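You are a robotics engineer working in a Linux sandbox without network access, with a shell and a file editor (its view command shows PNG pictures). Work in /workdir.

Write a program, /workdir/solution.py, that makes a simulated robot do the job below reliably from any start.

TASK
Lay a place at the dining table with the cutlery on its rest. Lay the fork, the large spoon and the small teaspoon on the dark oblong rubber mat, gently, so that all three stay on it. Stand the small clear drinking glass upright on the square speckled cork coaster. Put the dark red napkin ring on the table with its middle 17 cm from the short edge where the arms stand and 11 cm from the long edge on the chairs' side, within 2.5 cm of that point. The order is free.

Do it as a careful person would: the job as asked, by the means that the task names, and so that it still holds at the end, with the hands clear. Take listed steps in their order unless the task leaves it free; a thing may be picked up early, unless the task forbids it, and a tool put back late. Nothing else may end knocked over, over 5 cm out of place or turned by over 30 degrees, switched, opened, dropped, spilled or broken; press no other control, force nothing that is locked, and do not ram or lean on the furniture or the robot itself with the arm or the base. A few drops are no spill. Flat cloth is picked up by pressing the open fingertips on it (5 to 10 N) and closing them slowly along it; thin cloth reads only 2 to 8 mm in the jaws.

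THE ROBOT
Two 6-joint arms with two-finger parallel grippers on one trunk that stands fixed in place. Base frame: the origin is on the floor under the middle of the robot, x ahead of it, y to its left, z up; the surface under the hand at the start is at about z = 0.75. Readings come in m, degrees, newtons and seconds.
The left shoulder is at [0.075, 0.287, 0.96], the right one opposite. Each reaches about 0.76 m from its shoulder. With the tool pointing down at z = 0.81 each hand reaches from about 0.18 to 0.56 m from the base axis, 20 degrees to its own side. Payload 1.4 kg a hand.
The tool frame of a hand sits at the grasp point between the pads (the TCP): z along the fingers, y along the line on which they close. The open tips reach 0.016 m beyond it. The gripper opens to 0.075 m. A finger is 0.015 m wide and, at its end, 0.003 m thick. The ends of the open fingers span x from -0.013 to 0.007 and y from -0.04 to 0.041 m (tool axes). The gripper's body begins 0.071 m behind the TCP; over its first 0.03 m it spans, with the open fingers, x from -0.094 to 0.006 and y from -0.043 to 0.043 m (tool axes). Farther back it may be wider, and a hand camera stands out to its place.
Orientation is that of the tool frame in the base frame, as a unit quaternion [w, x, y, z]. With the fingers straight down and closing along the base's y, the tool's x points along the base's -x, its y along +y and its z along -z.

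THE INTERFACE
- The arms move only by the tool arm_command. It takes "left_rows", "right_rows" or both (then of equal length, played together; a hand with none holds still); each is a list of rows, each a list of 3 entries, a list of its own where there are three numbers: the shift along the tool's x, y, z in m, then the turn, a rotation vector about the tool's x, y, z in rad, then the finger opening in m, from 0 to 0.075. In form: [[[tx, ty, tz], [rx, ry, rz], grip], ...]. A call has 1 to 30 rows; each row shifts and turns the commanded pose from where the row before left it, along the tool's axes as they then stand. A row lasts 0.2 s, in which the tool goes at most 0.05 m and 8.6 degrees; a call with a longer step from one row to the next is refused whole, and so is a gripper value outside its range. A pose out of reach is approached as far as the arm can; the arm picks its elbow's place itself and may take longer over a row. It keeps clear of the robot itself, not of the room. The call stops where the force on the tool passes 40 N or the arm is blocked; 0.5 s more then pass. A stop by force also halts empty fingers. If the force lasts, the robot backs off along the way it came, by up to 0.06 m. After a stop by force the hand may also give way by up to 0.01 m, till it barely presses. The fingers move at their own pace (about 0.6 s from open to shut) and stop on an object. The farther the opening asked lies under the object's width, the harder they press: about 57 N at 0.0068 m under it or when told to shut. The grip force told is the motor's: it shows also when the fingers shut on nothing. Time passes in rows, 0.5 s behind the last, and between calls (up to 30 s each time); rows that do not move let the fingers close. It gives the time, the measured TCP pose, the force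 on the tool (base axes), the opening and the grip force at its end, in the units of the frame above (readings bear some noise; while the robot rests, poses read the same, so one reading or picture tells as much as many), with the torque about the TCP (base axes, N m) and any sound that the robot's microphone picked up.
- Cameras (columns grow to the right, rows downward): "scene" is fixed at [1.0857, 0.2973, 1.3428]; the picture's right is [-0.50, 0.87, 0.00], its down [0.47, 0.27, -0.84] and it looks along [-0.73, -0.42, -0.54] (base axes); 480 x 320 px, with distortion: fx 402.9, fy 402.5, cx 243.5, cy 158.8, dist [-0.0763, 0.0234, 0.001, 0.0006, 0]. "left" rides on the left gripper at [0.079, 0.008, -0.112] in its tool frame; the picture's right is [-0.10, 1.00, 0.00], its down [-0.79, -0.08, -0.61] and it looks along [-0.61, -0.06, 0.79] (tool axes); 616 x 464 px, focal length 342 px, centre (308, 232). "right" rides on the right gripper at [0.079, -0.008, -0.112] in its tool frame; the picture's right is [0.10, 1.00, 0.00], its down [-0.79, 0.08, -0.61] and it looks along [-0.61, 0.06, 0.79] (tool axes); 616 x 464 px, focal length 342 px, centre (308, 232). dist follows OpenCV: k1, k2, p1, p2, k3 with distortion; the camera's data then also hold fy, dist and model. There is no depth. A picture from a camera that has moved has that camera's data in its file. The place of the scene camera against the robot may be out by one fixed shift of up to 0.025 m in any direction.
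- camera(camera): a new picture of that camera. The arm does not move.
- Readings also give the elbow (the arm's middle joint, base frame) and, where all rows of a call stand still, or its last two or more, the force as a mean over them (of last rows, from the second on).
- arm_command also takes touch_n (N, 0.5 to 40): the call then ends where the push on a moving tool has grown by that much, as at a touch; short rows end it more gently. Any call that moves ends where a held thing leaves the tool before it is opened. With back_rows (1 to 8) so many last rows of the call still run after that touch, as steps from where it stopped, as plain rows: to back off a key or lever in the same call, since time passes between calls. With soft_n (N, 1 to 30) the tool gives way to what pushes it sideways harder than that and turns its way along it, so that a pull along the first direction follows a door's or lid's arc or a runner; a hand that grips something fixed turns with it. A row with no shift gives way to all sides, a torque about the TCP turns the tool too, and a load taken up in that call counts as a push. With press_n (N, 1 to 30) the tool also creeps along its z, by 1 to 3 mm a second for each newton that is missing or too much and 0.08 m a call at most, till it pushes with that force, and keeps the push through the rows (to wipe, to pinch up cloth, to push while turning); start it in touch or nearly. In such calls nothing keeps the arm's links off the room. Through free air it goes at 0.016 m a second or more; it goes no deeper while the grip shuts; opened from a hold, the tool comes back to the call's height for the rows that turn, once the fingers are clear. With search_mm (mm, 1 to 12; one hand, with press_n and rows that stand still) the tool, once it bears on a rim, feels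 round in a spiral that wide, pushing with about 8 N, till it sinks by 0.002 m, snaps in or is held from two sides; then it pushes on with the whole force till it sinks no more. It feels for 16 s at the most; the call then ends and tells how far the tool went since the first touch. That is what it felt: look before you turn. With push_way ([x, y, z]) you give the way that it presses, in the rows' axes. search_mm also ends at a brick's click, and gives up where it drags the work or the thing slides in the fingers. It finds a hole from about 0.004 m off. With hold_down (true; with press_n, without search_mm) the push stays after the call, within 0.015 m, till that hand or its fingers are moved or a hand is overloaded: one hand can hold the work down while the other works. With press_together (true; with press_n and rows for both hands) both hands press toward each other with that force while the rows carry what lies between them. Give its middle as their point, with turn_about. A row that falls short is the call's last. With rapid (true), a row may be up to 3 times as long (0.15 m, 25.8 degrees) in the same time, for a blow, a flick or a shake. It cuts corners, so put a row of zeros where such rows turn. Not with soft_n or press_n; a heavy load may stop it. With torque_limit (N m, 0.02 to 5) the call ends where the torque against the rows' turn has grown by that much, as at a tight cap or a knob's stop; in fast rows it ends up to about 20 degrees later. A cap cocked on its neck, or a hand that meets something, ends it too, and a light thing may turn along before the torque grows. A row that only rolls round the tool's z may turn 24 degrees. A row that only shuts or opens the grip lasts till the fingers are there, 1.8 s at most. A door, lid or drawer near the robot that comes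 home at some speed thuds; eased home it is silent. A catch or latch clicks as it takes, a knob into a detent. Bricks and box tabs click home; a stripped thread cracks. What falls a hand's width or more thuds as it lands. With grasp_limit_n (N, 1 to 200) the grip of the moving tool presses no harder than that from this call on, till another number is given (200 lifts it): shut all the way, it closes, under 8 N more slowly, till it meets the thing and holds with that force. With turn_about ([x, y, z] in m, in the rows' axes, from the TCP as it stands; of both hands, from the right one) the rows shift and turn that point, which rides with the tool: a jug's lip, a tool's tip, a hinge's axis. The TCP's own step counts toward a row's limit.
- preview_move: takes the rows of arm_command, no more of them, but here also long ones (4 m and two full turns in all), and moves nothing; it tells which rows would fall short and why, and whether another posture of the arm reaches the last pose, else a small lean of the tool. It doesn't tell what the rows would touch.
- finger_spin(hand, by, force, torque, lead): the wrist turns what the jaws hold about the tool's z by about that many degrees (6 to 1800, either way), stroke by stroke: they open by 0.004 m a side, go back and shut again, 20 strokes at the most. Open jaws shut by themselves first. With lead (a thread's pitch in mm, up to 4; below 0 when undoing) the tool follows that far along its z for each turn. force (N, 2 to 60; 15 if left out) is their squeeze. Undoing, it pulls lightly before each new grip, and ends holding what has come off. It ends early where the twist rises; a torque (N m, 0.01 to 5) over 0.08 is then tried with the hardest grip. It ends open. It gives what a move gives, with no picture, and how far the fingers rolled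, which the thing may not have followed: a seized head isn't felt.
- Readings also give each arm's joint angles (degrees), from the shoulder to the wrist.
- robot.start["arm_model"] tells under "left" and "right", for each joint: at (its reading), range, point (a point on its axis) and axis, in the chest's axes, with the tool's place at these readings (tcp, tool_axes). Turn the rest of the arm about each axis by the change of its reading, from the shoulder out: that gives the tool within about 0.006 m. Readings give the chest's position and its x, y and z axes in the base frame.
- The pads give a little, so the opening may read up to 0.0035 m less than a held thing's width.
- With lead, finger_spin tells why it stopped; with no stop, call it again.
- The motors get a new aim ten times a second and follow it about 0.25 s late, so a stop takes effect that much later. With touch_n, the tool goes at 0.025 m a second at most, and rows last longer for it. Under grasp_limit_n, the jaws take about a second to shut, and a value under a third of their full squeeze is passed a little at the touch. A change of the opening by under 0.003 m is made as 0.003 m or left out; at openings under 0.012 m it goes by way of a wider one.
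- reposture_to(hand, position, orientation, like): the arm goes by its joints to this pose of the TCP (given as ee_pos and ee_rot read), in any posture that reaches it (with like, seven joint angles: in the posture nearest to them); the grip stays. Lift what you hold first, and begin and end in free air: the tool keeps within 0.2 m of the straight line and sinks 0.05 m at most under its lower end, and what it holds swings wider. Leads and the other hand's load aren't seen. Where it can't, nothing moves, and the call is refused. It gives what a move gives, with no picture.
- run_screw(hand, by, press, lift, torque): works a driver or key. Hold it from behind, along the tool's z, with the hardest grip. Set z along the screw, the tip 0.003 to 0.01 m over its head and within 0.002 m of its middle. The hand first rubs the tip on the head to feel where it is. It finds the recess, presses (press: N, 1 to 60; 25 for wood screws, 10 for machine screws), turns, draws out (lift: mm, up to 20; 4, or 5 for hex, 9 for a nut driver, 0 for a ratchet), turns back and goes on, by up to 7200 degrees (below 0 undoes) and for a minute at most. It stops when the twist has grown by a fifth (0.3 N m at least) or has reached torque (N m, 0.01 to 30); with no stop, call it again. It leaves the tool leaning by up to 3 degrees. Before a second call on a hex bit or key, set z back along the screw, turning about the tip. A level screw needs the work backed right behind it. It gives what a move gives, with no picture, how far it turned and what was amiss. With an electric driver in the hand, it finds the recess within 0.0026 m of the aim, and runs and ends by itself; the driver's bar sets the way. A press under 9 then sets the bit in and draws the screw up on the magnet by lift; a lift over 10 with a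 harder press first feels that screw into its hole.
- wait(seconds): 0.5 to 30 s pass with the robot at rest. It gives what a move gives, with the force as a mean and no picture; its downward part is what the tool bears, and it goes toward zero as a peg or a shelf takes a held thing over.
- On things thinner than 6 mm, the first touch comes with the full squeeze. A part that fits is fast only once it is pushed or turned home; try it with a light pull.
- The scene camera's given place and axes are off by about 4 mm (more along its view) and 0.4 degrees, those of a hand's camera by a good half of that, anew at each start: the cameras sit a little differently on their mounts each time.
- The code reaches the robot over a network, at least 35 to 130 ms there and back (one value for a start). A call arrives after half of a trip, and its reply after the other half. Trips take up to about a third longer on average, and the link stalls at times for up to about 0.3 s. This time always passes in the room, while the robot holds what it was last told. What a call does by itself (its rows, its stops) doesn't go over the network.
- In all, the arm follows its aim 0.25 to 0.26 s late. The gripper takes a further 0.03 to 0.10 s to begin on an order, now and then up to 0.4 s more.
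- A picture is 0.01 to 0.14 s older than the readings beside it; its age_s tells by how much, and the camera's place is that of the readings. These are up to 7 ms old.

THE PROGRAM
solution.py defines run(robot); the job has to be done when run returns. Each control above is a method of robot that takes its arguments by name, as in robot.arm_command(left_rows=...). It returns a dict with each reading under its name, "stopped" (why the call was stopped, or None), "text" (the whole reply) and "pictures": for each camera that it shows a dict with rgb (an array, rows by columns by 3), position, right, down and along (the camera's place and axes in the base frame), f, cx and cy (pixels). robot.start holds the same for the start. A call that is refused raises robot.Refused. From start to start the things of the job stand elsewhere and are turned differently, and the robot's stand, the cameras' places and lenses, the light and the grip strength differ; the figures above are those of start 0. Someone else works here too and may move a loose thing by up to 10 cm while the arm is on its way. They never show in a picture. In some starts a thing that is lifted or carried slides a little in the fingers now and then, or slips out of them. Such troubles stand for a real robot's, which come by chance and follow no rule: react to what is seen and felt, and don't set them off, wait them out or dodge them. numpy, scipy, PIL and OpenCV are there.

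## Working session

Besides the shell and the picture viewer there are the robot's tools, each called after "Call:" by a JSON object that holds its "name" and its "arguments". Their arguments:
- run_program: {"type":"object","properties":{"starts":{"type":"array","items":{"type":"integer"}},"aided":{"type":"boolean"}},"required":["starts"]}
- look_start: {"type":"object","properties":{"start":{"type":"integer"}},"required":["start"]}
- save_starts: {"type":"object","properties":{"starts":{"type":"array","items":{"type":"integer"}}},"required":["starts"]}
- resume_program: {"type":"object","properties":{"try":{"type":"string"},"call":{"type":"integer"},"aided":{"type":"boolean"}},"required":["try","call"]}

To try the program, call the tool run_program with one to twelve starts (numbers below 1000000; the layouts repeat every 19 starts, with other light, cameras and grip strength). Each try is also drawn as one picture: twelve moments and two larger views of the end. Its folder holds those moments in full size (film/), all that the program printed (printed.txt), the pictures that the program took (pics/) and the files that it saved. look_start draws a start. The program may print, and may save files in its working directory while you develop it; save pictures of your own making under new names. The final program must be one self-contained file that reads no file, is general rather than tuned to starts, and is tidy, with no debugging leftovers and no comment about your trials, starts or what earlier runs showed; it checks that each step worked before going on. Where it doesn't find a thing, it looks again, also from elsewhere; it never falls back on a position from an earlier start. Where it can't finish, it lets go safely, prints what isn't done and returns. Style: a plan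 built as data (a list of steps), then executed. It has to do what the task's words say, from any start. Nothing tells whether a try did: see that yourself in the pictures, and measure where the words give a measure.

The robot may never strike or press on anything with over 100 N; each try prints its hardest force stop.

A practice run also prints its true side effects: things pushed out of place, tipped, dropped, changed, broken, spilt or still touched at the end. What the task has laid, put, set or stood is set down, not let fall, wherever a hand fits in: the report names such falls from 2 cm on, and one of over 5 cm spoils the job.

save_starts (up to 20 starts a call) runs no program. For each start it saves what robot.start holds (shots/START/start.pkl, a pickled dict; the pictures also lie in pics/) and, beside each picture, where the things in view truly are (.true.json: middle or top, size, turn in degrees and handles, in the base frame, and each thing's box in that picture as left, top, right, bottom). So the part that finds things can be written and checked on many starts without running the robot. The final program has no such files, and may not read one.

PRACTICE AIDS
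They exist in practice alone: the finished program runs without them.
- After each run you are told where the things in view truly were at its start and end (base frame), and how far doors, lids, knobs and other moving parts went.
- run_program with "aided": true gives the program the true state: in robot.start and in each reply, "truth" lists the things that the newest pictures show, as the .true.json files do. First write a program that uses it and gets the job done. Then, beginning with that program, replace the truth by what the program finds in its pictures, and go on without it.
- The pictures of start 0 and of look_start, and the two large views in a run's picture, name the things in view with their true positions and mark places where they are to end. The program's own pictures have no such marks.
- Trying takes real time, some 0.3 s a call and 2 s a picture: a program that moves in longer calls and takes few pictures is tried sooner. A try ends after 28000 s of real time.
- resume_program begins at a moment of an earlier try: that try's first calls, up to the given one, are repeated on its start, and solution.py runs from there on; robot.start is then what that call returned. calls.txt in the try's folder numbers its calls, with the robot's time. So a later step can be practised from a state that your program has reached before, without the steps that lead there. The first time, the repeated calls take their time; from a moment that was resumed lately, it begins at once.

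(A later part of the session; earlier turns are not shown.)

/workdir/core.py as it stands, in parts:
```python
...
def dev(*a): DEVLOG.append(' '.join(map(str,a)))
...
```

View /workdir/v/a.png

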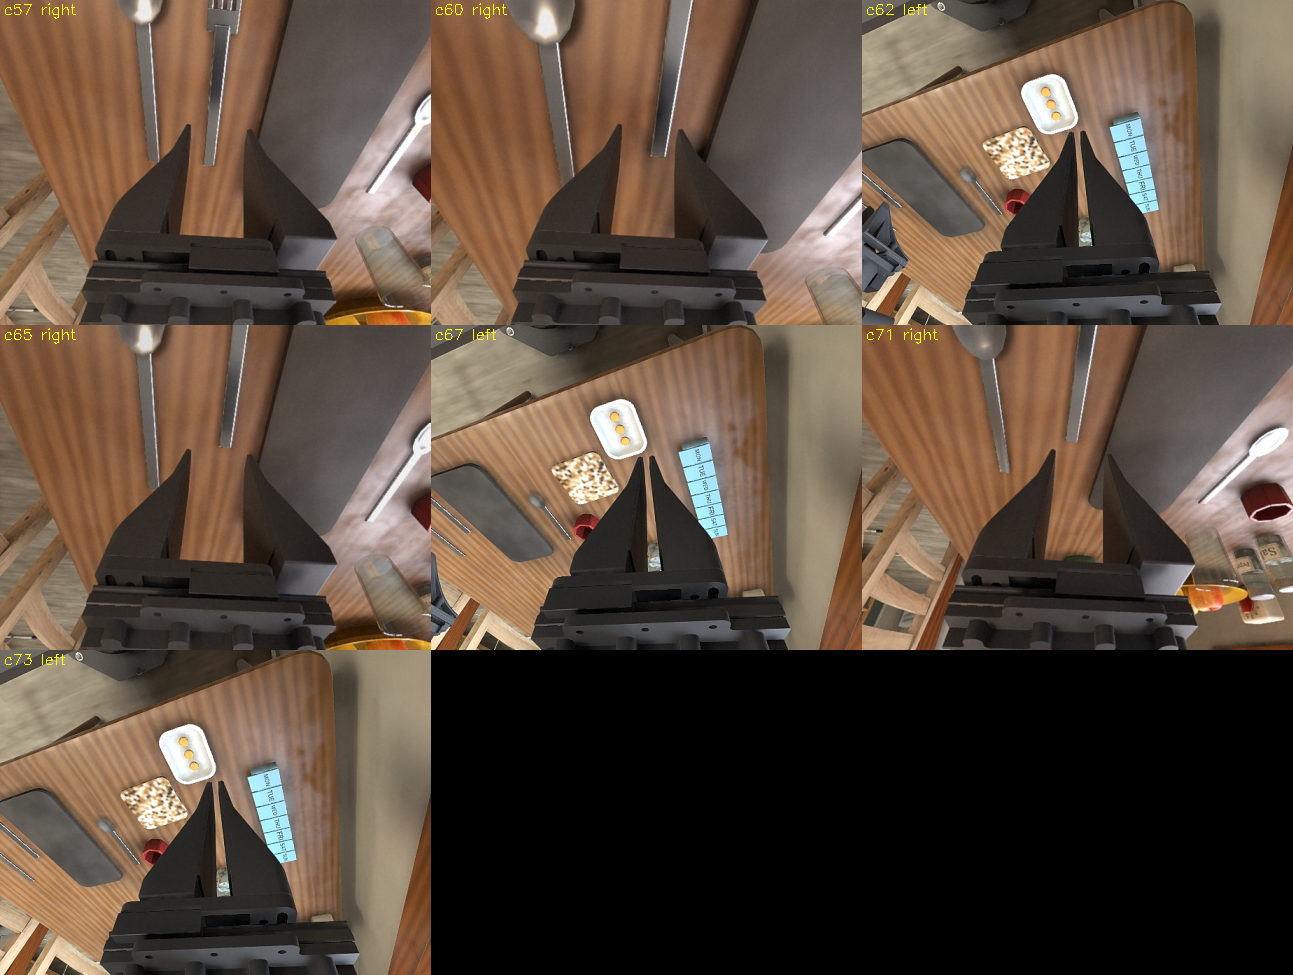

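```bash
cd /workdir && grep -v "locate .* 1[2-4] " runs/025_start115/dev.txt | sed -n '1,60p' | cut -c1-230; grep -h -A4 "has been moved\|slipped out" runs/02[2345]_*/dev.txt | grep -v "glass" | grep -A2 "^!!" | grep -v "^--\|choose\|==" | cut -c1-120 | head -60
```

```text
travel right 30 top 0.982
  loose teaspoon [('0.90-0.10', [436.0, 25.0, 752.0], [1.0, -4.0]), ('0.75+0.00', [437.0, 24.0, 750.0], [0.0, 0.0])]
survey [7, 6] {'table': [226, -360], 'mat': [405, -78], 'coaster': [380, 130], 'pill box': [476, 319], 'fork': [384, -178], 'spoon': [382, -238], 'teaspoon': [438, 21], 'ring': [474, 82], 'glass': [594, 67]}
choose fork ['10.9', '0.0']
== fork right  yaw -1 tilt 0
travel right 53 top 0.983
  locate fork 1 ['1.00+0.15'] [-0.7  1.1]
near d[-0.2, -0.2, 0.5] r[0.1, -0.3, 0.0] F[0, 0, 2] w34.4
  locate fork 1 ['0.35+0.15', '0.62-0.15', '0.38-0.15'] [-5.5 11.1]
  locate fork 1 ['0.61+0.15', '0.46-0.15', '0.45-0.15'] [-6.  13.9]
!! 63 the fork has been moved
  locate fork 1 ['0.42+0.15', '0.20-0.15', '0.00-0.15'] [ 0.1 -2.7]
  locate fork 1 ['0.55+0.15', '0.61-0.15', '0.40-0.15'] [-7.3  0.1]
choose fork ['7.7', '0.5']
== fork right  yaw 1 tilt 16
travel right 17 top 0.847
  locate fork 1 ['0.45+0.15', '0.18-0.15', '0.00-0.15'] [ 1.3 -2.7]
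  locate fork 1 ['0.55+0.15', '0.62-0.15', '0.39-0.15'] [-0.2 -0.2]
near d[0.1, 0.3, -0.1] r[-0.1, 0.3, 0.0] F[-6, -3, 1] w31.4
  locate fork 1 ['0.39+0.15', '0.60-0.15', '0.54-0.15'] [ 3.1 -4.3]
  locate fork 1 ['0.57+0.15', '0.40-0.15', '0.38-0.15'] [-0.2 -0.1]
near d[0.1, -0.3, -1.0] r[0.0, -0.1, 0.3] F[-3, -1, 2] w31.4
lags -5:5.1
down d[-1.6, 0.0, 0.1] r[-0.1, 0.1, -0.1] F[-4, -2, 6] w31.4
shut d[-0.6, 0.4, 0.1] r[0.1, -0.2, 0.1] F[-3, -1, 6] w11.5
travel right 28 top 0.802
  locate mat 1 ['1.00+0.15'] [-3.3  2.6]
lags 16:-0.4 12:0.1 7:0.5 3:0.4 -2:2.8 -6:6.5
down d[0.6, -0.0, 0.2] r[0.1, -0.3, -0.2] F[1, 0, 5] w11.5
  locate mat 1 ['0.99+0.15'] [ 3.4 -0.8]
  locate fork 1 ['0.43+0.15', '0.62-0.15', '0.26-0.15'] [-1.   2.9]
  locate fork 1 ['0.73-0.15', '0.73-0.15', '0.39+0.15'] [-50.9   4.5]
!!! 102 the fork is not to be seen where it was
travel right 67 top 0.980
travel left 15 top 0.988
survey [7, 6] {'table': [224, -363], 'mat': [406, -81], 'coaster': [382, 128], 'pill box': [479, 316], 'spoon': [382, -240], 'teaspoon': [439, 18], 'ring': [475, 78], 'glass': [595, 62], 'fork': [357, -45]}
choose fork ['0.4', '0.0']
== fork right  yaw -1 tilt 0
travel right 67 top 0.989
  locate fork 1 ['0.99+0.15'] [-2.1  2.1]
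near d[0.6, 0.3, 0.1] r[0.2, -0.1, -0.0] F[-2, -3, 1] w33.7
  locate fork 1 ['1.00+0.15'] [-0.2  0.8]
near d[-0.3, -1.2, -0.2] r[-0.1, 0.2, -0.2] F[-5, -4, 2] w33.7
lags -5:7.3
down d[-0.0, -0.3, 2.3] r[0.1, -0.1, -0.2] F[1, -1, 4] w33.7
shut d[-0.1, -1.9, 2.6] r[-0.1, -0.2, -0.0] F[1, 0, 5] w11.5
travel right 14 top 0.805
  locate mat 1 ['0.98+0.15'] [-0.9  1.2]
lags 16:-0.5 11:-0.0 7:0.7 2:-1.9 -2:2.2 -7:6.4
down d[-0.8, -0.3, -0.4] r[-0.1, 0.1, 0.1] F[-2, -3, 3] w11.5
  locate mat 1 ['0.99+0.15'] [1.1 1. ]
  locate fork 1 ['0.97+0.15'] [-0.8  1.2]
choose spoon ['inf', '0.0']
== spoon right  yaw -1 tilt 0
travel right 43 top 0.849
  locate spoon 1 ['0.99+0.15'] [-1.6  0.1]
near d[-0.0, 0.4, 1.0] r[-0.2, -0.2, -0.1] F[-3, -1, 2] w34.4
  locate spoon 1 ['0.99+0.15'] [-1.1  0.6]
near d[0.6, 0.1, 1.1] r[-0.2, -0.2, 0.0] F[1, 0, 1] w34.4
lags -5:6.0
!! 84 the spoon has been moved
  locate spoon 1 ['1.00+0.15'] [0.1 0. ]
!! 67 the fork has been moved
  locate fork 1 ['1.00+0.15'] [ 0.9 -3. ]
!! 65 the fork has been moved
  locate fork 1 ['0.93+0.15'] [ 1.1 -2.1]
!! 85 the fork slipped out of the fingers
  locate fork 1 ['1.00+0.15'] [0.8 0.1]
!! 174 the teaspoon has been moved
  locate teaspoon 1 ['1.00+0.15'] [1.7 0.2]
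!! 110 the teaspoon has been moved
  locate teaspoon 1 ['1.00+0.15'] [-1.4 -3.4]
!! 90 the spoon has been moved
  locate spoon 1 ['1.00+0.15'] [0.9 0.8]
!! 61 the fork has been moved
  locate fork 1 ['0.99+0.15'] [0.4 2.3]
!! 62 the fork has been moved
  locate fork 1 ['0.95+0.15'] [-0.2 -2.7]
!! 63 the fork has been moved
  locate fork 1 ['0.42+0.15', '0.20-0.15', '0.00-0.15'] [ 0.1 -2.7]
  locate fork 1 ['0.55+0.15', '0.61-0.15', '0.40-0.15'] [-7.3  0.1]
!! 233 the teaspoon slipped out of the fingers
  locate teaspoon 1 ['0.87+0.15'] [-0.4  2.9]
```

```bash
cd /workdir && cat > scores.py <<'EOF'
import sys,re,collections,numpy as np
S=collections.defaultdict(list)
for run in sys.argv[1:]:
    try: L=open(run+'/dev.txt').read().splitlines()
    except OSError: continue
    held=False
    for i,l in enumerate(L):
        if l.startswith('=='): held=False
        if l.startswith('shut'): held=True
        m=re.match(r"  locate ([a-z ]+) (\d+) \['([\d.]+)([+-][\d.]+)'",l)
        if m: S[m[1],'survey' if int(m[2])>1 else 'after' if held else 'before'].append((float(m[3]),run[5:].replace('start',''),m[4]))
for k in sorted(S):
    v=sorted(S[k]);print(k,len(v),'p10 %.2f'%np.percentile([x[0] for x in v],10),' '.join('%.2f%s@%s'%(a,'' if c=='+0.15' else '*',b) for a,b,c in v[:9]))
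EOF
python3 scores.py runs/02[2345]_* | cut -c1-230
```

```text
('coaster', 'after') 61 p10 0.58 0.00@023_111 0.31@024_114 0.32*@024_110 0.48@022_107 0.57@023_110 0.57@023_110 0.58@022_109 0.61@022_107 0.63@023_112
('coaster', 'survey') 72 p10 0.66 0.38*@023_110 0.38*@023_110 0.50*@022_108 0.50*@022_108 0.63*@024_115 0.63*@025_115 0.64*@023_115 0.66@025_115 0.67*@023_115
('fork', 'after') 30 p10 0.88 0.43@025_115 0.73*@025_115 0.85@022_109 0.88@023_117 0.89@023_110 0.91@022_100 0.91@023_116 0.92@023_112 0.92@025_112
('fork', 'before') 78 p10 0.60 0.35@025_115 0.39@025_115 0.42@025_115 0.43@022_104 0.45@025_115 0.55@025_115 0.55@025_115 0.57@025_115 0.61@025_115
('fork', 'survey') 66 p10 0.86 0.35*@022_108 0.35*@022_108 0.39*@023_110 0.39*@023_110 0.85@023_115 0.86@023_115 0.86@025_115 0.87@022_108 0.87@023_114
('glass', 'after') 32 p10 0.65 0.52@023_114 0.54@023_111 0.62@023_110 0.65@022_102 0.66@022_107 0.66@023_114 0.69@023_110 0.70@025_106 0.71@022_106
('glass', 'before') 193 p10 0.57 0.00@023_114 0.41@023_114 0.43@023_110 0.45@023_110 0.50@023_114 0.50@023_114 0.51@023_114 0.51@023_115 0.51@023_115
('glass', 'survey') 70 p10 0.62 0.34*@023_110 0.34*@023_110 0.39*@022_108 0.39*@022_108 0.56@022_105 0.56@022_105 0.62@022_104 0.62@022_104 0.62@023_112
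('mat', 'after') 163 p10 0.95 0.76@022_102 0.87@022_102 0.90@022_100 0.91@023_118 0.92@023_110 0.92@024_110 0.93@023_110 0.93@023_118 0.93@024_110
('mat', 'survey') 37 p10 0.79 0.04@023_110 0.07@022_108 0.77@022_108 0.78@023_115 0.79@022_102 0.79@022_105 0.79@023_114 0.79@023_115 0.79@023_115
('pill box', 'survey') 80 p10 0.53 0.35*@023_110 0.35*@023_110 0.44*@024_115 0.46*@022_108 0.46*@022_108 0.46*@025_115 0.50@025_115 0.52*@023_115 0.53@023_115
('ring', 'after') 31 p10 0.69 0.65@022_107 0.67@024_107 0.69@023_115 0.69@024_114 0.69@024_115 0.69@025_115 0.70@023_114 0.83@022_100 0.83@025_106
('ring', 'before') 93 p10 0.73 0.69@022_107 0.69@023_113 0.69@023_115 0.71@022_109 0.71@022_109 0.71@024_115 0.73@022_109 0.73@023_111 0.73@023_113
('ring', 'survey') 66 p10 0.74 0.26*@023_110 0.26*@023_110 0.46*@022_108 0.46*@022_108 0.72*@022_109 0.73@023_117 0.74*@022_101 0.74*@023_113 0.75*@022_104
('spoon', 'after') 27 p10 0.97 0.95@024_110 0.96@022_102 0.96@023_110 0.97@022_107 0.97@023_115 0.97@025_108 0.98@022_106 0.98@023_114 0.98@023_117
('spoon', 'before') 65 p10 0.98 0.00@023_117 0.03@023_117 0.04@023_117 0.33*@023_117 0.82*@022_103 0.98@022_103 0.98@022_103 0.98@022_104 0.98@023_114
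('spoon', 'survey') 66 p10 0.82 0.30*@022_108 0.30*@022_108 0.32*@023_110 0.32*@023_110 0.82@022_102 0.82@022_108 0.82@023_115 0.82@024_110 0.83@023_115
('table', 'survey') 71 p10 0.68 0.24*@023_110 0.24*@023_110 0.34*@022_108 0.34*@022_108 0.60*@022_109 0.61*@022_109 0.66@023_110 0.68*@023_115 0.68@023_115
('teaspoon', 'after') 27 p10 0.92 0.87@023_115 0.87@025_115 0.88@024_115 0.94@022_104 0.94@023_116 0.95@022_103 0.96@022_101 0.96@023_113 0.96@024_114
('teaspoon', 'before') 61 p10 0.95 0.59*@023_113 0.80*@023_113 0.82@022_101 0.91@022_101 0.93@025_115 0.94@024_115 0.95*@022_108 0.95@023_115 0.96@023_116
('teaspoon', 'survey') 70 p10 0.74 0.34*@022_108 0.34*@022_108 0.39*@023_110 0.39*@023_110 0.71*@023_110 0.71*@023_110 0.72*@022_101 0.74*@022_108 0.74*@022_108
```

```bash
cd /workdir && ls && wc -l src/* && cat build.py ed.py && cat src/a_head.py src/g_job.py
```

```text
base_surv.txt
build.py
core.py
dev.py
ed.py
fitbox.py
holds.py
kin0.py
leads.py
mem.py
mont.py
old
pc.py
pics
pics.py
plan.py
rec.py
res.py
resurv.py
runs
scores.py
shots
slides.py
solution.py
src
src_v1
src_v2
src_v3
src_v4
start0
surv.py
t10.py
t11.py
t12.py
t13.py
t14.py
t15.py
t16.py
t17.py
t18.py
t19.py
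t2.py
t20.py
t21.py
t22.py
t23.py
t24.py
t25.py
t26.py
t27.py
t28.py
t29.py
t30.py
t31.py
t32.py
t33.py
t34.py
t40.py
t41.py
t42.py
t5.py
t8.py
t9.py
tr.py
truth.py
v
x_data.py
x_drop.py
x_sing.py
x_slide.py
x_survey.py
x_sync.py
  117 src/a_head.py
   90 src/b_kin.py
  432 src/c_view.py
  167 src/d_table.py
  141 src/e_arm.py
  134 src/f_plan.py
  320 src/g_job.py
 1401 total
import glob,sys
mode=sys.argv[1] if len(sys.argv)>1 else 'core'
text=''.join(open(f).read() for f in sorted(glob.glob('/workdir/src/*.py')))
dev=text+open('/workdir/rec.py').read()
open('/workdir/core.py','w').write(dev)
if mode=='dev': open('/workdir/solution.py','w').write(dev+''.join(open(f).read() for f in sys.argv[2:]))
if mode=='final': open('/workdir/solution.py','w').write(''.join(l for l in text.splitlines(True) if '#DEV' not in l))
def sub(f,a,b):
    f={'a':'src/a_head.py','b':'src/b_kin.py','c':'src/c_view.py','d':'src/d_table.py','e':'src/e_arm.py','f':'src/f_plan.py','g':'src/g_job.py'}.get(f,f)
    s=open(f).read(); assert s.count(a)==1,(f,a,s.count(a)); open(f,'w').write(s.replace(a,b))
"""Lay a place: cutlery on the mat, the glass on the coaster, the napkin ring at its spot.

The hands first survey the table. The outlines in these pictures give both the places of the things
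and the error of each arm's readings. Then every step of PLAN is done, looked at, and redone if need be.
"""
from contextlib import suppress
from dataclasses import dataclass, field, replace
from itertools import cycle, islice, product

import cv2
import numpy as np
from scipy import ndimage
from scipy.spatial.transform import Rotation

TABLE_Z = 0.75
UP = np.array([0.0, 0.0, 1.0])
FULL_OPENING = 0.075
TIP = np.array([0.004, 0.0, 0.016])       # the fingertips in the tool frame


class Trouble(Exception):
    """A move or a check did not come out as it should."""


# ---------------------------------------------------------------- poses (4 x 4, single or stacked)

def turn(rotvec):
    rotvec = np.asarray(rotvec, float)
    return Rotation.from_rotvec(rotvec.reshape(-1, 3)).as_matrix().reshape(rotvec.shape + (3,))


def rotvec(axes):
    return Rotation.from_matrix(axes.reshape(-1, 3, 3)).as_rotvec().reshape(axes.shape[:-1])


def pose(position, axes):
    position = np.asarray(position, float)
    result = np.zeros(np.broadcast_shapes(position.shape[:-1], axes.shape[:-2]) + (4, 4))
    result[..., :3, :3], result[..., :3, 3], result[..., 3, 3] = axes, position, 1
    return result


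def level(position, yaw):
    return pose(position, turn(np.multiply.outer(yaw, UP)))


def hand_axes(yaw, tilt):
    """Fingers down, leaning forward by tilt about their closing line, and turned by yaw."""
    return turn(np.multiply.outer(yaw, UP)) @ turn(np.multiply.outer(np.pi - tilt, [0, 1, 0]))


def shifted(frame, shift):
    return pose(frame[..., :3, 3] + shift, frame[..., :3, :3])


def twisted(frame, twist):
    """The pose shifted by twist[:3] and turned in place by twist[3:], both in base axes."""
    return pose(frame[..., :3, 3] + twist[..., :3], turn(twist[..., 3:]) @ frame[..., :3, :3])


def twist_between(start, end):
    spin = rotvec(end[..., :3, :3] @ np.swapaxes(start[..., :3, :3], -1, -2))
    return np.concatenate([end[..., :3, 3] - start[..., :3, 3], spin], -1)


def transform(frame, points):
    return points @ np.swapaxes(frame[..., :3, :3], -1, -2) + frame[..., None, :3, 3]


def line(start, end, step=0.005):
    """Poses from start to end, at most step apart."""
    twist = twist_between(start, end)
    return twisted(start, np.outer(np.linspace(0, 1, int(extent(twist) / step) + 2), twist))


def extent(twist):
    """The length of a move, with a degree counted as 4 mm."""
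    return np.maximum(np.linalg.norm(twist[..., :3], axis=-1), np.linalg.norm(twist[..., 3:], axis=-1) * 0.23)


def heading(angle):
    return np.stack([np.cos(angle), np.sin(angle), np.zeros_like(angle)], -1)


def wrap(angle, period=2 * np.pi):
    return (angle + period / 2) % period - period / 2


def unit(vectors):
    return vectors / np.maximum(np.linalg.norm(vectors, axis=-1, keepdims=True), 1e-12)


# ---------------------------------------------------------------- the hand's shape

FINGER_SECTIONS = [(0.016, -0.004, 0.003), (-0.005, -0.015, 0.008), (-0.030, -0.038, 0.015),
                   (-0.060, -0.088, 0.025), (-0.082, -0.094, 0.025)]      # tool z, far x, thickness
PALM = [(-0.094, 0.008), (-0.050, 0.050), (-0.105, -0.064)]
WRIST = [(-0.076, -0.012), (-0.032, 0.032), (-0.200, -0.105)]
CAMERA = [(0.066, 0.108), (-0.028, 0.028), (-0.145, -0.103)]


def box_points(spans, count=2):
    return np.stack(np.meshgrid(*[np.linspace(*span, count) for span in spans]), -1).reshape(-1, 3)


def finger_sections(opening):
    """The corners of both fingers' cross-sections in the tool frame: [finger, section, corner, xyz]."""
    return np.array([[[(x, sign * (opening / 2 + y), z) for x in (far, 0.008) for y in (0, thickness)]
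                      for z, far, thickness in FINGER_SECTIONS] for sign in (-1, 1)])


def hand_points(opening):
    """Points all over the hand, in the tool frame."""
    corners = finger_sections(opening)
    rings = np.linspace(corners[:, :-1], corners[:, 1:], 3, endpoint=False)
    fingers = np.linspace(rings[..., :2, :], rings[..., 2:, :], 4).reshape(-1, 3)
    return np.vstack([fingers, box_points(PALM, 5), box_points(WRIST, 3), box_points(CAMERA, 4)])


# ---------------------------------------------------------------- the steps of the job

@dataclass
class Lay:
    """Lay a piece of cutlery along a base, if possible at spot: toward its own head, and to the base's left."""

    thing: str
    base: str
    spot: tuple

    def __str__(self):
        return f"the {self.thing} on the {self.base}"

    def holds(self, table):
        thing, base = table.things[self.thing], table.things[self.base]
        return (thing.frame is not None and base.frame is not None
                and base.depth(thing.footprint()).min() > -0.002 and not table.lies_on_another(thing))

    def goals(self, table):
        """The roomiest place on the base for each way round."""
        thing, base = table.things[self.thing], table.things[self.base]
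        others = [other for other in table.known() if other.small and other is not thing
                  and base.depth(other.footprint()).max() > -0.02]
        spots = ground_grid((-0.05, -0.04), (0.051, 0.041), 0.002, base.height)[::2].reshape(-1, 3)
        outline = np.vstack([thing.points[::4, :2], thing.corners[::3]]) @ np.eye(2, 3)
        longer, goals = outline + np.sign(outline) * [0.007, 0, 0], []
        for way in (1, -1):
            frames = base.frame @ level(spots, np.arccos(way))
            room = np.min([base.depth(transform(frames, longer)) - 0.002]
                          + [-other.depth(transform(frames, outline)) for other in others], 0).min(-1)
            astray = np.abs(spots[:, :2] * [way, np.sign(base.frame[0, 0])] - self.spot) @ [0.02, 0.7]
            best = np.argmax(np.minimum(room, 0.008) - astray - (room < 0.002) * (0.1 - 20 * room))
            goals += [frames[best]] * bool(room[best] > -0.004)
        return np.array(goals)


@dataclass
class Stand:
    """Stand a round thing on a base, at spot in the base's own axes."""

    thing: str
    base: str
    spot: tuple
    within: float

    def __str__(self):
        return f"the {self.thing} at its place on the {self.base}"

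    def point(self, table):
        base = table.things[self.base]
        return transform(base.frame, np.array([[*self.spot, base.height]]))[0]

    def holds(self, table):
        thing, base = table.things[self.thing], table.things[self.base]
        return (thing.frame is not None and base.frame is not None and thing.frame[2, 2] > 0.95
                and np.linalg.norm((thing.centre - self.point(table))[:2]) < self.within)

    def goals(self, table):
        """The nearest free place, at any yaw."""
        thing = table.things[self.thing]
        shifts = np.vstack([[0, 0, 0], 0.7 * self.within * heading(np.arange(8) * np.pi / 4)])
        points = self.point(table) + shifts
        room = Space(table, (thing, table.things[self.base])).clearance(points[:, None]) - thing.width / 2
        best = np.argmax(np.minimum(room, 0.008))
        return level(points[best], np.radians(np.arange(0, 360, 10)))[:36 * (room[best] > 0.002)]


PLAN = [
    Lay("fork", "mat", spot=(0.008, 0.032)),
    Lay("spoon", "mat", spot=(0.008, -0.026)),
    Lay("teaspoon", "mat", spot=(-0.02, 0.004)),
    Stand("ring", "table", spot=(0.17, 0.11), within=0.014),
    Stand("glass", "coaster", spot=(0.0, 0.0), within=0.013),
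]

# Where each hand looks from (x, y, z, yaw, tilt). The last place is also where it waits.
SURVEY = {
    "left": [(0.25, 0.13, 0.99, -10, 0), (0.43, 0.10, 0.94, -10, 25), (0.54, 0.16, 0.93, -75, 25),
             (0.57, 0.23, 0.93, -45, 25), (0.48, 0.28, 0.93, -30, 12), (0.34, 0.24, 0.93, -45, 25),
             (0.27, 0.29, 0.98, -10, 0)],
    "right": [(0.25, -0.16, 1.00, 0, 0), (0.34, -0.02, 0.93, 45, 20), (0.46, 0.03, 0.93, 10, 25),
              (0.36, -0.04, 0.93, -30, 25), (0.42, -0.20, 0.95, 15, 10), (0.24, -0.29, 0.98, 10, 0)],
}


# How the lookouts change from one survey to the next, so that what was not found is looked for from elsewhere.
VARIATIONS = [(0, 0, 0, 0, 0), (0.015, -0.025, 0.01, 14, 4), (-0.02, 0.025, 0.015, -14, 6)]
MOST_SURVEYS, MOST_MOVES = 8, 12      # in all, and between two surveys


def lookout(x, y, z, yaw, tilt):
    return pose([x, y, z], hand_axes(np.radians(yaw), np.radians(tilt)))


class Job:
    """Carries out the steps with both arms."""

    def __init__(self, robot):
        self.arms = [Arm(robot, side, lookout(*places[-1])) for side, places in SURVEY.items()]
        self.arms[0].other, self.arms[1].other = self.arms[::-1]
        self.table = Table()
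        self.variations = cycle(VARIATIONS)
        self.troubles = (Trouble, robot.Refused)

    # -- moving

    def way(self, arm, end):
        """A path for the hand and what it holds to a pose, clear of everything; None if there is none."""
        points, margin = hand_points(max(arm.grip, arm.opening)), 0.035
        if arm.thing:
            points, margin = np.vstack([points, transform(arm.hold, arm.thing.body())]), arm.thing.lift - 0.01
        paths = routes(arm, end, Space(self.table, (arm.thing,)), points, margin)
        return next((path for path in islice(paths, 6) if arm.can_follow(path)), None)

    def travel(self, arm, end):
        path = self.way(arm, end)
        if path is None:
            dev("preview", arm.robot.log[-1][2]["text"][:300])  #DEV
            raise Trouble(f"no free way was found for the {arm.side} arm")
        dev("travel", arm.side, len(path), "top %.3f" % path[:, 2, 3].max())  #DEV
        arm.follow(path, 0.018 if arm.thing else 0.026)

    def park(self, arm):
        if extent(twist_between(arm.tool, arm.rest)) > 0.04:
            self.travel(arm, arm.rest)

    # -- looking

    def survey(self):
        """Look at the table from each hand's lookouts."""
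        views_by_arm, variation = [], next(self.variations)
        for arm in self.arms:
            self.park(arm.other)
            views_by_arm.append([])
            for place in SURVEY[arm.side]:
                path = self.way(arm, lookout(*np.add(place, variation)))
                if path is not None:
                    arm.grip = 0.004 if arm.tool[2, 3] > TABLE_Z + 0.13 else arm.grip
                    arm.follow(path, 0.026)
                    views_by_arm[-1].append(arm.look())
        if not all(views_by_arm):
            raise Trouble("a hand cannot get to its lookouts")
        self.table.survey(views_by_arm)
        dev("survey", [len(v) for v in views_by_arm], {t.name: np.round(t.frame[:2, 3] * 1000).astype(int).tolist() for t in self.table.known()})  #DEV

    def find(self, thing, arm, view=None):
        """Look for a thing from where the hand is, then with the other hand's camera. Returns whether it stayed put."""
        before = thing.frame
        riders = [other for other in self.table.known() if self.table.support(other, other.centre) is thing]
        if not (self.table.locate(thing, [view or arm.look()]) or self.table.locate(thing, [arm.other.look()])):
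            raise Trouble(f"the {thing.name} is not to be seen where it was")
        for rider in riders:
            rider.frame = thing.frame @ np.linalg.inv(before) @ rider.frame
        change = twist_between(before, thing.frame)
        return extent(change) < 0.02 and abs(change[:3] @ arm.tool[:3, 1]) < 0.01

    # -- choosing

    def relay_goals(self, thing):
        """A free place on the table within easy reach of both arms."""
        points = ground_grid((0.26, -0.2), (0.5, 0.2), 0.01, TABLE_Z).reshape(-1, 3)
        room = np.minimum(Space(self.table, (thing,)).clearance(points[:, None]),
                          self.table.things["table"].depth(points)) - thing.size / 2
        spans = np.max([np.linalg.norm(points[:, :2] - arm.chain.points[0, :2], axis=1) for arm in self.arms], 0)
        best = np.argmin(spans + 0.3 * shortfall(room, 0.03) + (room < 0.004))
        return level(points[best], np.radians(np.arange(0, 360, 10)))

    def choose(self, step):
        """The easiest way to go on with a step: its cost, the grasp, the arm, and the goals if it is a relay."""
        thing, goals = self.table.things[step.thing], step.goals(self.table)
        options = [(*best_transfer(arm, self.table, thing, goals)[:2], arm, None) for arm in self.arms]
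        if len(goals) and min(option[0] for option in options) > 6:
            relay = self.relay_goals(thing)
            if np.linalg.norm(relay[0, :2, 3] - thing.centre[:2]) > 0.04:
                for arm in self.arms:
                    cost, grasp, _ = best_transfer(arm, self.table, thing, relay)
                    options.append((cost + 4, grasp, arm, relay))
        dev("choose", step.thing, ["%.1f" % o[0] for o in options])  #DEV
        return min(options, key=lambda option: option[0])

    def next_move(self):
        """The first pending step that is easy now, else the easiest: with its grasp, arm and relay goals."""
        best = np.inf, None
        for step in self.pending():
            if best[0] > 4 and all(self.table.things[name].frame is not None for name in (step.thing, step.base)):
                cost, *move = self.choose(step)
                best = (cost, (step, *move)) if cost < best[0] else best
        return best[1]

    # -- taking and setting down

    def take(self, arm, thing, grasp):
        """Come down to the thing with an eye on it, and grip it."""
        self.park(arm.other)
        grasp, arm.grip = straddle(self.table, thing, grasp)
        flat, relative = isinstance(thing, Cutlery), np.linalg.inv(thing.frame) @ grasp
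        self.travel(arm, backed_off(grasp))
        for distance in (0.02, 0.014) if flat else (0.025 + thing.height / 3, 0.018, 0):
            if not self.find(thing, arm):
                raise Trouble(f"the {thing.name} has been moved")
            grasp = thing.frame @ relative
            arm.move_to(backed_off(grasp, distance), 0.016 if distance > 0.015 else 0.005)
            arm.settle(backed_off(grasp, distance))
            dev("near", state(arm, backed_off(grasp, distance)))  #DEV
        if flat:
            arm.touch_down(grasp, -0.005)
        dev("down", state(arm, grasp))  #DEV
        arm.close_on(thing)
        dev("shut", state(arm, grasp))  #DEV

    def headroom(self, arm):
        """How high the held thing hangs over the table, the mat or the coaster."""
        held = replace(arm.thing, frame=arm.tool @ arm.hold)
        return transform(held.frame, held.body())[:, 2].min() - self.table.support(held, held.centre).top

    def carry(self, arm, goals):
        """Lift the held thing and bring it over one of the goals. Returns the hand's pose that sets it down there."""
        if self.headroom(arm) < arm.thing.lift / 2:
            arm.move_to(shifted(arm.tool, (arm.thing.lift - max(0, self.headroom(arm))) * UP), 0.008)
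        grasp = arm.thing.in_jaws() @ np.linalg.inv(arm.hold)
        cost, _, end = best_transfer(arm, self.table, arm.thing, goals, grasp[None])
        if not np.isfinite(cost):
            raise Trouble(f"the {arm.thing.name} cannot be set down at its place")
        self.travel(arm, shifted(end, (arm.thing.lift - 0.006) * UP))
        return end

    def deliver(self, arm, step):
        """Carry the held thing to its place on the base, wherever that is on arrival."""
        base = self.table.things[step.base]
        for _ in range(3):
            end, before = self.carry(arm, step.goals(self.table)), base.frame
            if not base.closed or self.find(base, arm):
                return base.frame @ np.linalg.inv(before) @ end
        raise Trouble(f"the {base.name} does not stay where it is")

    def set_down(self, arm, end):
        """Lower the held thing until it rests, which is early if it has slid down in the fingers, and let go."""
        arm.touch_down(end, arm.tool[2, 3] - end[2, 3] - 0.005)
        dev("down", state(arm, end))  #DEV
        self.let_go(arm)

    def let_go(self, arm):
        """Open the hand, note where its thing is left, and back away."""
        thing, arm.thing, arm.load = arm.thing, None, 0.0
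        if thing:
            self.table.put(thing, arm.tool @ arm.hold)
        if not arm.grip:
            arm.set_grip(max(arm.opening, thing.width if thing else 0) + 0.012)
        arm.withdraw(0.1 + (thing.height / 2 if thing else 0))

    def transfer(self, step, grasp, arm, relay):
        """Take the step's thing to its place or to a relay place, and see where it has come to lie."""
        thing, base = self.table.things[step.thing], self.table.things[step.base]
        dev("==", step.thing, arm.side, "relay" if relay is not None else "", "yaw %.0f" % np.degrees(arm.chain.yaw(grasp)), "tilt %.0f" % np.degrees(np.arcsin(-grasp[2, 0])))  #DEV
        try:
            self.take(arm, thing, grasp)
            self.set_down(arm, self.deliver(arm, step) if relay is None else self.carry(arm, relay))
        except self.troubles as trouble:
            print(f"Trying again: {trouble}.")
            dev("!!", len(arm.robot.log), trouble)  #DEV
            arm.failed.append(grasp)
            self.free_hand(arm)
        else:
            view = arm.look()
            if base.closed and relay is None:
                self.find(base, arm, view)
            self.find(thing, arm, view)
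            return
        self.find(thing, arm)

    def free_hand(self, arm):
        """After a trouble: if the hand still holds a thing, set it down at a free place or else right below."""
        with suppress(*self.troubles):
            if arm.thing and arm.grips(arm.thing):
                return self.set_down(arm, self.carry(arm, self.relay_goals(arm.thing)))
        with suppress(*self.troubles):
            if arm.thing and arm.grips(arm.thing):
                return self.set_down(arm, shifted(arm.tool, -self.headroom(arm) * UP))
        self.let_go(arm)

    # -- the whole job

    def pending(self):
        return [step for step in PLAN if not step.holds(self.table)]

    def work(self):
        """Survey the table and go through the plan, again and again, until a survey shows that all of it holds."""
        for _ in range(MOST_SURVEYS):
            try:
                self.survey()
                if not self.pending():
                    return
                for move in islice(iter(self.next_move, None), MOST_MOVES):
                    self.transfer(*move)
            except self.troubles as trouble:
                print(f"Looking round again: {trouble}.")
                dev("!!!", len(self.arms[0].robot.log), trouble)  #DEV

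    def finish(self):
        for arm in self.arms:
            for action in (self.free_hand, self.park):
                with suppress(*self.troubles):
                    action(arm)
        for step in self.pending():
            print(f"Not done: {step}.")


def run(robot):
    robot = Recorder(robot)  #DEV
    job = Job(robot)
    try:  #DEV
        job.work()  #DEV
        job.finish()  #DEV
    finally:  #DEV
        robot.save()  #DEV
    return  #DEV
    job.work()
    job.finish()
```

```bash
cd /workdir && cat src/d_table.py
```

```text
# ---------------------------------------------------------------- the table and what is on it

class Table:
    """The places of the things, and a map of whatever else stands about."""

    LOW, HIGH = np.array([0.10, -0.46]), np.array([0.90, 0.56])
    CELL, TALLEST = 0.004, 0.12
    BENEFIT = 0.15          # how much less of a thing's outline will do where it is expected

    def __init__(self):
        self.things = make_things()
        self.grid = ground_grid(self.LOW, self.HIGH, self.CELL, TABLE_Z)
        self.clutter = np.full(self.grid.shape[:2], self.TALLEST)

    def known(self):
        return [thing for thing in self.things.values() if thing.frame is not None]

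    def support(self, thing, point):
        """What a thing rests on if its middle is at this point."""
        for base in (self.things["mat"], self.things["coaster"]):
            if thing.small and base.frame is not None and base.depth(point) > 0:
                return base
        return self.things["table"]

    def resting(self, thing, frame):
        """The pose in which a thing comes to rest level below this one."""
        above = replace(thing, frame=frame)
        return level([*above.centre[:2], TABLE_Z + self.support(thing, above.centre).height], above.yaw)

    def put(self, thing, frame):
        """Note where a thing was left. The things stay listed in the order in which they were put down."""
        thing.frame = self.resting(thing, frame)
        self.things[thing.name] = self.things.pop(thing.name)

    def lies_on_another(self, thing):
        known = self.known()
        outline = thing.outline(thing.centre + UP)[0]
        return any(other.small and other.depth(outline).max() > 0.003 for other in known[:known.index(thing)])

    def calibrate(self, views):
        """Find one arm's error by the mat: in any one picture first, then in all of them."""
        mat, chain = self.things["mat"], views[0].chain
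        error = chain.error
        for first in views:
            chain.error = np.zeros(12)
            for view in views:
                view.error = np.zeros(6)
                view.update()
            mat.frame = candidates(mat, [first], self.LOW, self.HIGH, blur=0.008, count=1)[0]
            fit([mat], [first], (0.03, 0.02, 0.012, 0.006, 0.004), calibrate=True)
            for view in views:
                view.update()
            fit([mat], views, (0.03, 0.03, 0.02, 0.02, 0.012, 0.006, 0.004), calibrate=True)
            if agreement(mat, views)[0] > 0.8:
                return mat.frame
        mat.frame, chain.error = None, error
        raise Trouble("the mat was not found")

    def survey(self, views_by_arm):
        """Find the arms' errors, the things and the clutter. What is seen clearly takes its place first."""
        mat, views = self.things["mat"], sum(views_by_arm, [])
        if mat.frame is None or not self.locate(mat, views):
            first, second = (self.calibrate(own) for own in views_by_arm)
            mat.frame = shifted(first, (second - first)[:3, 3] / 2)
        fit([mat], views, (0.02, 0.012, 0.006, 0.004), calibrate=True)
        expected = {thing: thing.frame for thing in self.things.values() if thing is not mat}
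        for thing in expected:
            thing.frame = None
        for margin, thing in product((self.BENEFIT, 0), expected):
            found = thing.frame is None and self.locate(thing, views, expected[thing], np.inf, margin)
            if found and isinstance(thing, Flat):
                fit(self.known(), views, (0.005, 0.004), calibrate=True)
        fit(self.known(), views, (0.004, 0.003, 0.003), calibrate=True)
        self.map_clutter(views_by_arm)

    def try_place(self, thing, views, frame, enough=0.5, freedom=LEVEL):
        """How well the thing agrees with the pictures when it is fitted from this pose on, and its pose then."""
        trial = replace(thing, frame=frame)
        fit([trial], views, (0.008, 0.006, 0.004, 0.003), freedom=freedom)
        score, seen = agreement(trial, views)
        return score * min(1, seen / enough) * self.has_room(trial), trial.frame

    def has_room(self, thing):
        """Whether a thing can be where it is: on the table, and not for the most part in the place of another."""
        base = self.support(thing, thing.centre)
        spine = thing.centre + np.outer(np.linspace(-0.4, 0.4, 9), thing.frame[:3, 0]) * thing.size * thing.long
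        taken = any(np.mean(other.depth(spine) > -0.004 * other.small) > 0.7 for other in self.known()
                    if other.closed and other.small <= thing.small and other.name not in (thing.name, base.name))
        return not thing.closed or not taken and (base.frame is None or base.depth(thing.centre) > -0.005)

    def locate(self, thing, views, expected=None, within=0.14, margin=0.0):
        """Whether the thing is seen where it is expected or within that distance. If so, its pose is noted.

        It is first sought at rest. Several views can also show it leaning on something or lying on its side.
        """
        expected, trials = thing.frame if expected is None else expected, []
        low, high, centre = self.LOW, self.HIGH, np.zeros(2)

        def attempt(frames, bonus, **options):
            for frame in frames:
                if np.linalg.norm(frame[:2, 3] - centre) < within:
                    trials.append((*self.try_place(thing, views, frame, **options), bonus))
            trials.sort(key=lambda trial: -trial[0] - trial[2])

        def doubtful():
            return not trials or trials[0][0] < thing.sure + self.BENEFIT

        if expected is not None:
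            centre = expected[:2, 3]
            low, high = np.maximum(low, centre - within - 0.1), np.minimum(high, centre + within + 0.1)
            attempt([expected], self.BENEFIT, enough=0.3)
        if doubtful():
            guesses = [self.resting(thing, frame) for frame in thing.guesses(views, low, high)]
            attempt(guesses, 0 if len(views) > 1 else -self.BENEFIT)
        dev("  locate", thing.name, len(views), ["%.2f%+.2f" % (t[0], t[2]) for t in trials[:3]], np.round((trials[0][1][:2, 3] - centre) * 1000, 1))  #DEV
        if doubtful() and thing.small and len(views) > 1:
            for _, frame, bonus in trials[:3]:
                attempt([frame], bonus - 0.1, freedom=LOOSE)
            attempt(thing.fallen(views, low, high), 0)
            dev("  loose", thing.name, [("%.2f%+.2f" % (t[0], t[2]), np.round(t[1][:3, 3] * 1000).tolist(), np.round(np.degrees(np.arcsin(t[1][2, :2]))).tolist()) for t in trials[:2]])  #DEV
        score, frame, bonus = trials[0]
        if score + bonus > thing.sure + margin:
            thing.frame = frame
        return thing.frame is frame

    def wood(self, views):
        """The table's redness and yellowness in these pictures of one camera, where it is free of glare."""
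        top = self.grid[::3, ::3][self.things["mat"].depth(self.grid[::3, ::3]) > -0.16]
        top = top[self.things["mat"].depth(top) < -0.01]
        colours = np.vstack([sample(view.channels, view.project(top[None])[0])[0] for view in views])[:, [0, 3]]
        low, high = np.nanpercentile(colours[:, 0], [55, 85])
        return np.median(colours[(colours[:, 0] > low) & (colours[:, 0] < high)], 0)

    def bare(self, view, wood):
        """The pixels that show the table's top, or a known thing on it. Glare has no edges, things have."""
        smooth = cv2.GaussianBlur(view.channels, (0, 0), 1.2)
        even = np.all(np.hypot(*np.gradient(smooth, axis=(0, 1))) < [0.016, 0.06, 1.0, 0.025], -1)
        tint = smooth[..., [0, 3]] - wood
        count, patches = cv2.connectedComponents(cv2.morphologyEx(np.uint8(even), cv2.MORPH_OPEN, np.ones((7, 7))))
        woody = np.bincount(patches[np.all(np.abs(tint) < [0.1, 0.13], -1)], minlength=count)
        woody[0] = 0
        mask = cv2.dilate(np.where((woody > 400)[patches], np.clip(tint[..., 0] / 0.15 + 1.7, 0, 1), 0),
                          np.ones((5, 5)))
        for thing in self.known():
            if thing.closed:
                plain = np.abs(tint[..., 0] + 0.06) < (0.14 if thing.name == "glass" else np.inf)
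                mask[view.mask(thing, 0.004) & plain] = 1
        return cv2.morphologyEx(mask, cv2.MORPH_CLOSE, np.ones((5, 5)))

    def map_clutter(self, views_by_arm):
        """Carve away the space through which the pictures show the bare table; keep what stands on it."""
        levels = np.arange(self.CELL, self.TALLEST, 2 * self.CELL)
        space = self.grid + levels[:, None, None, None] * UP
        free = np.zeros(space.shape[:3])
        for views in views_by_arm:
            wood = self.wood(views)
            for view in views:
                free += np.nan_to_num(sample(self.bare(view, wood), view.project(space)[0]))
        solid = ndimage.binary_opening(free < 0.95, np.ones((1, 3, 3)))
        solid &= ndimage.maximum_filter(solid[:4].any(0), 7)
        for level in range(4, len(levels)):
            solid[level] &= ndimage.maximum_filter(solid[level - 3:level].any(0), 5)
        self.clutter = np.max(solid * (levels[:, None, None] + self.CELL), 0)
        if self.things["table"].frame is not None:
            self.clutter[self.grid[..., 0] < self.things["table"].centre[0] + 0.01] = 0
```

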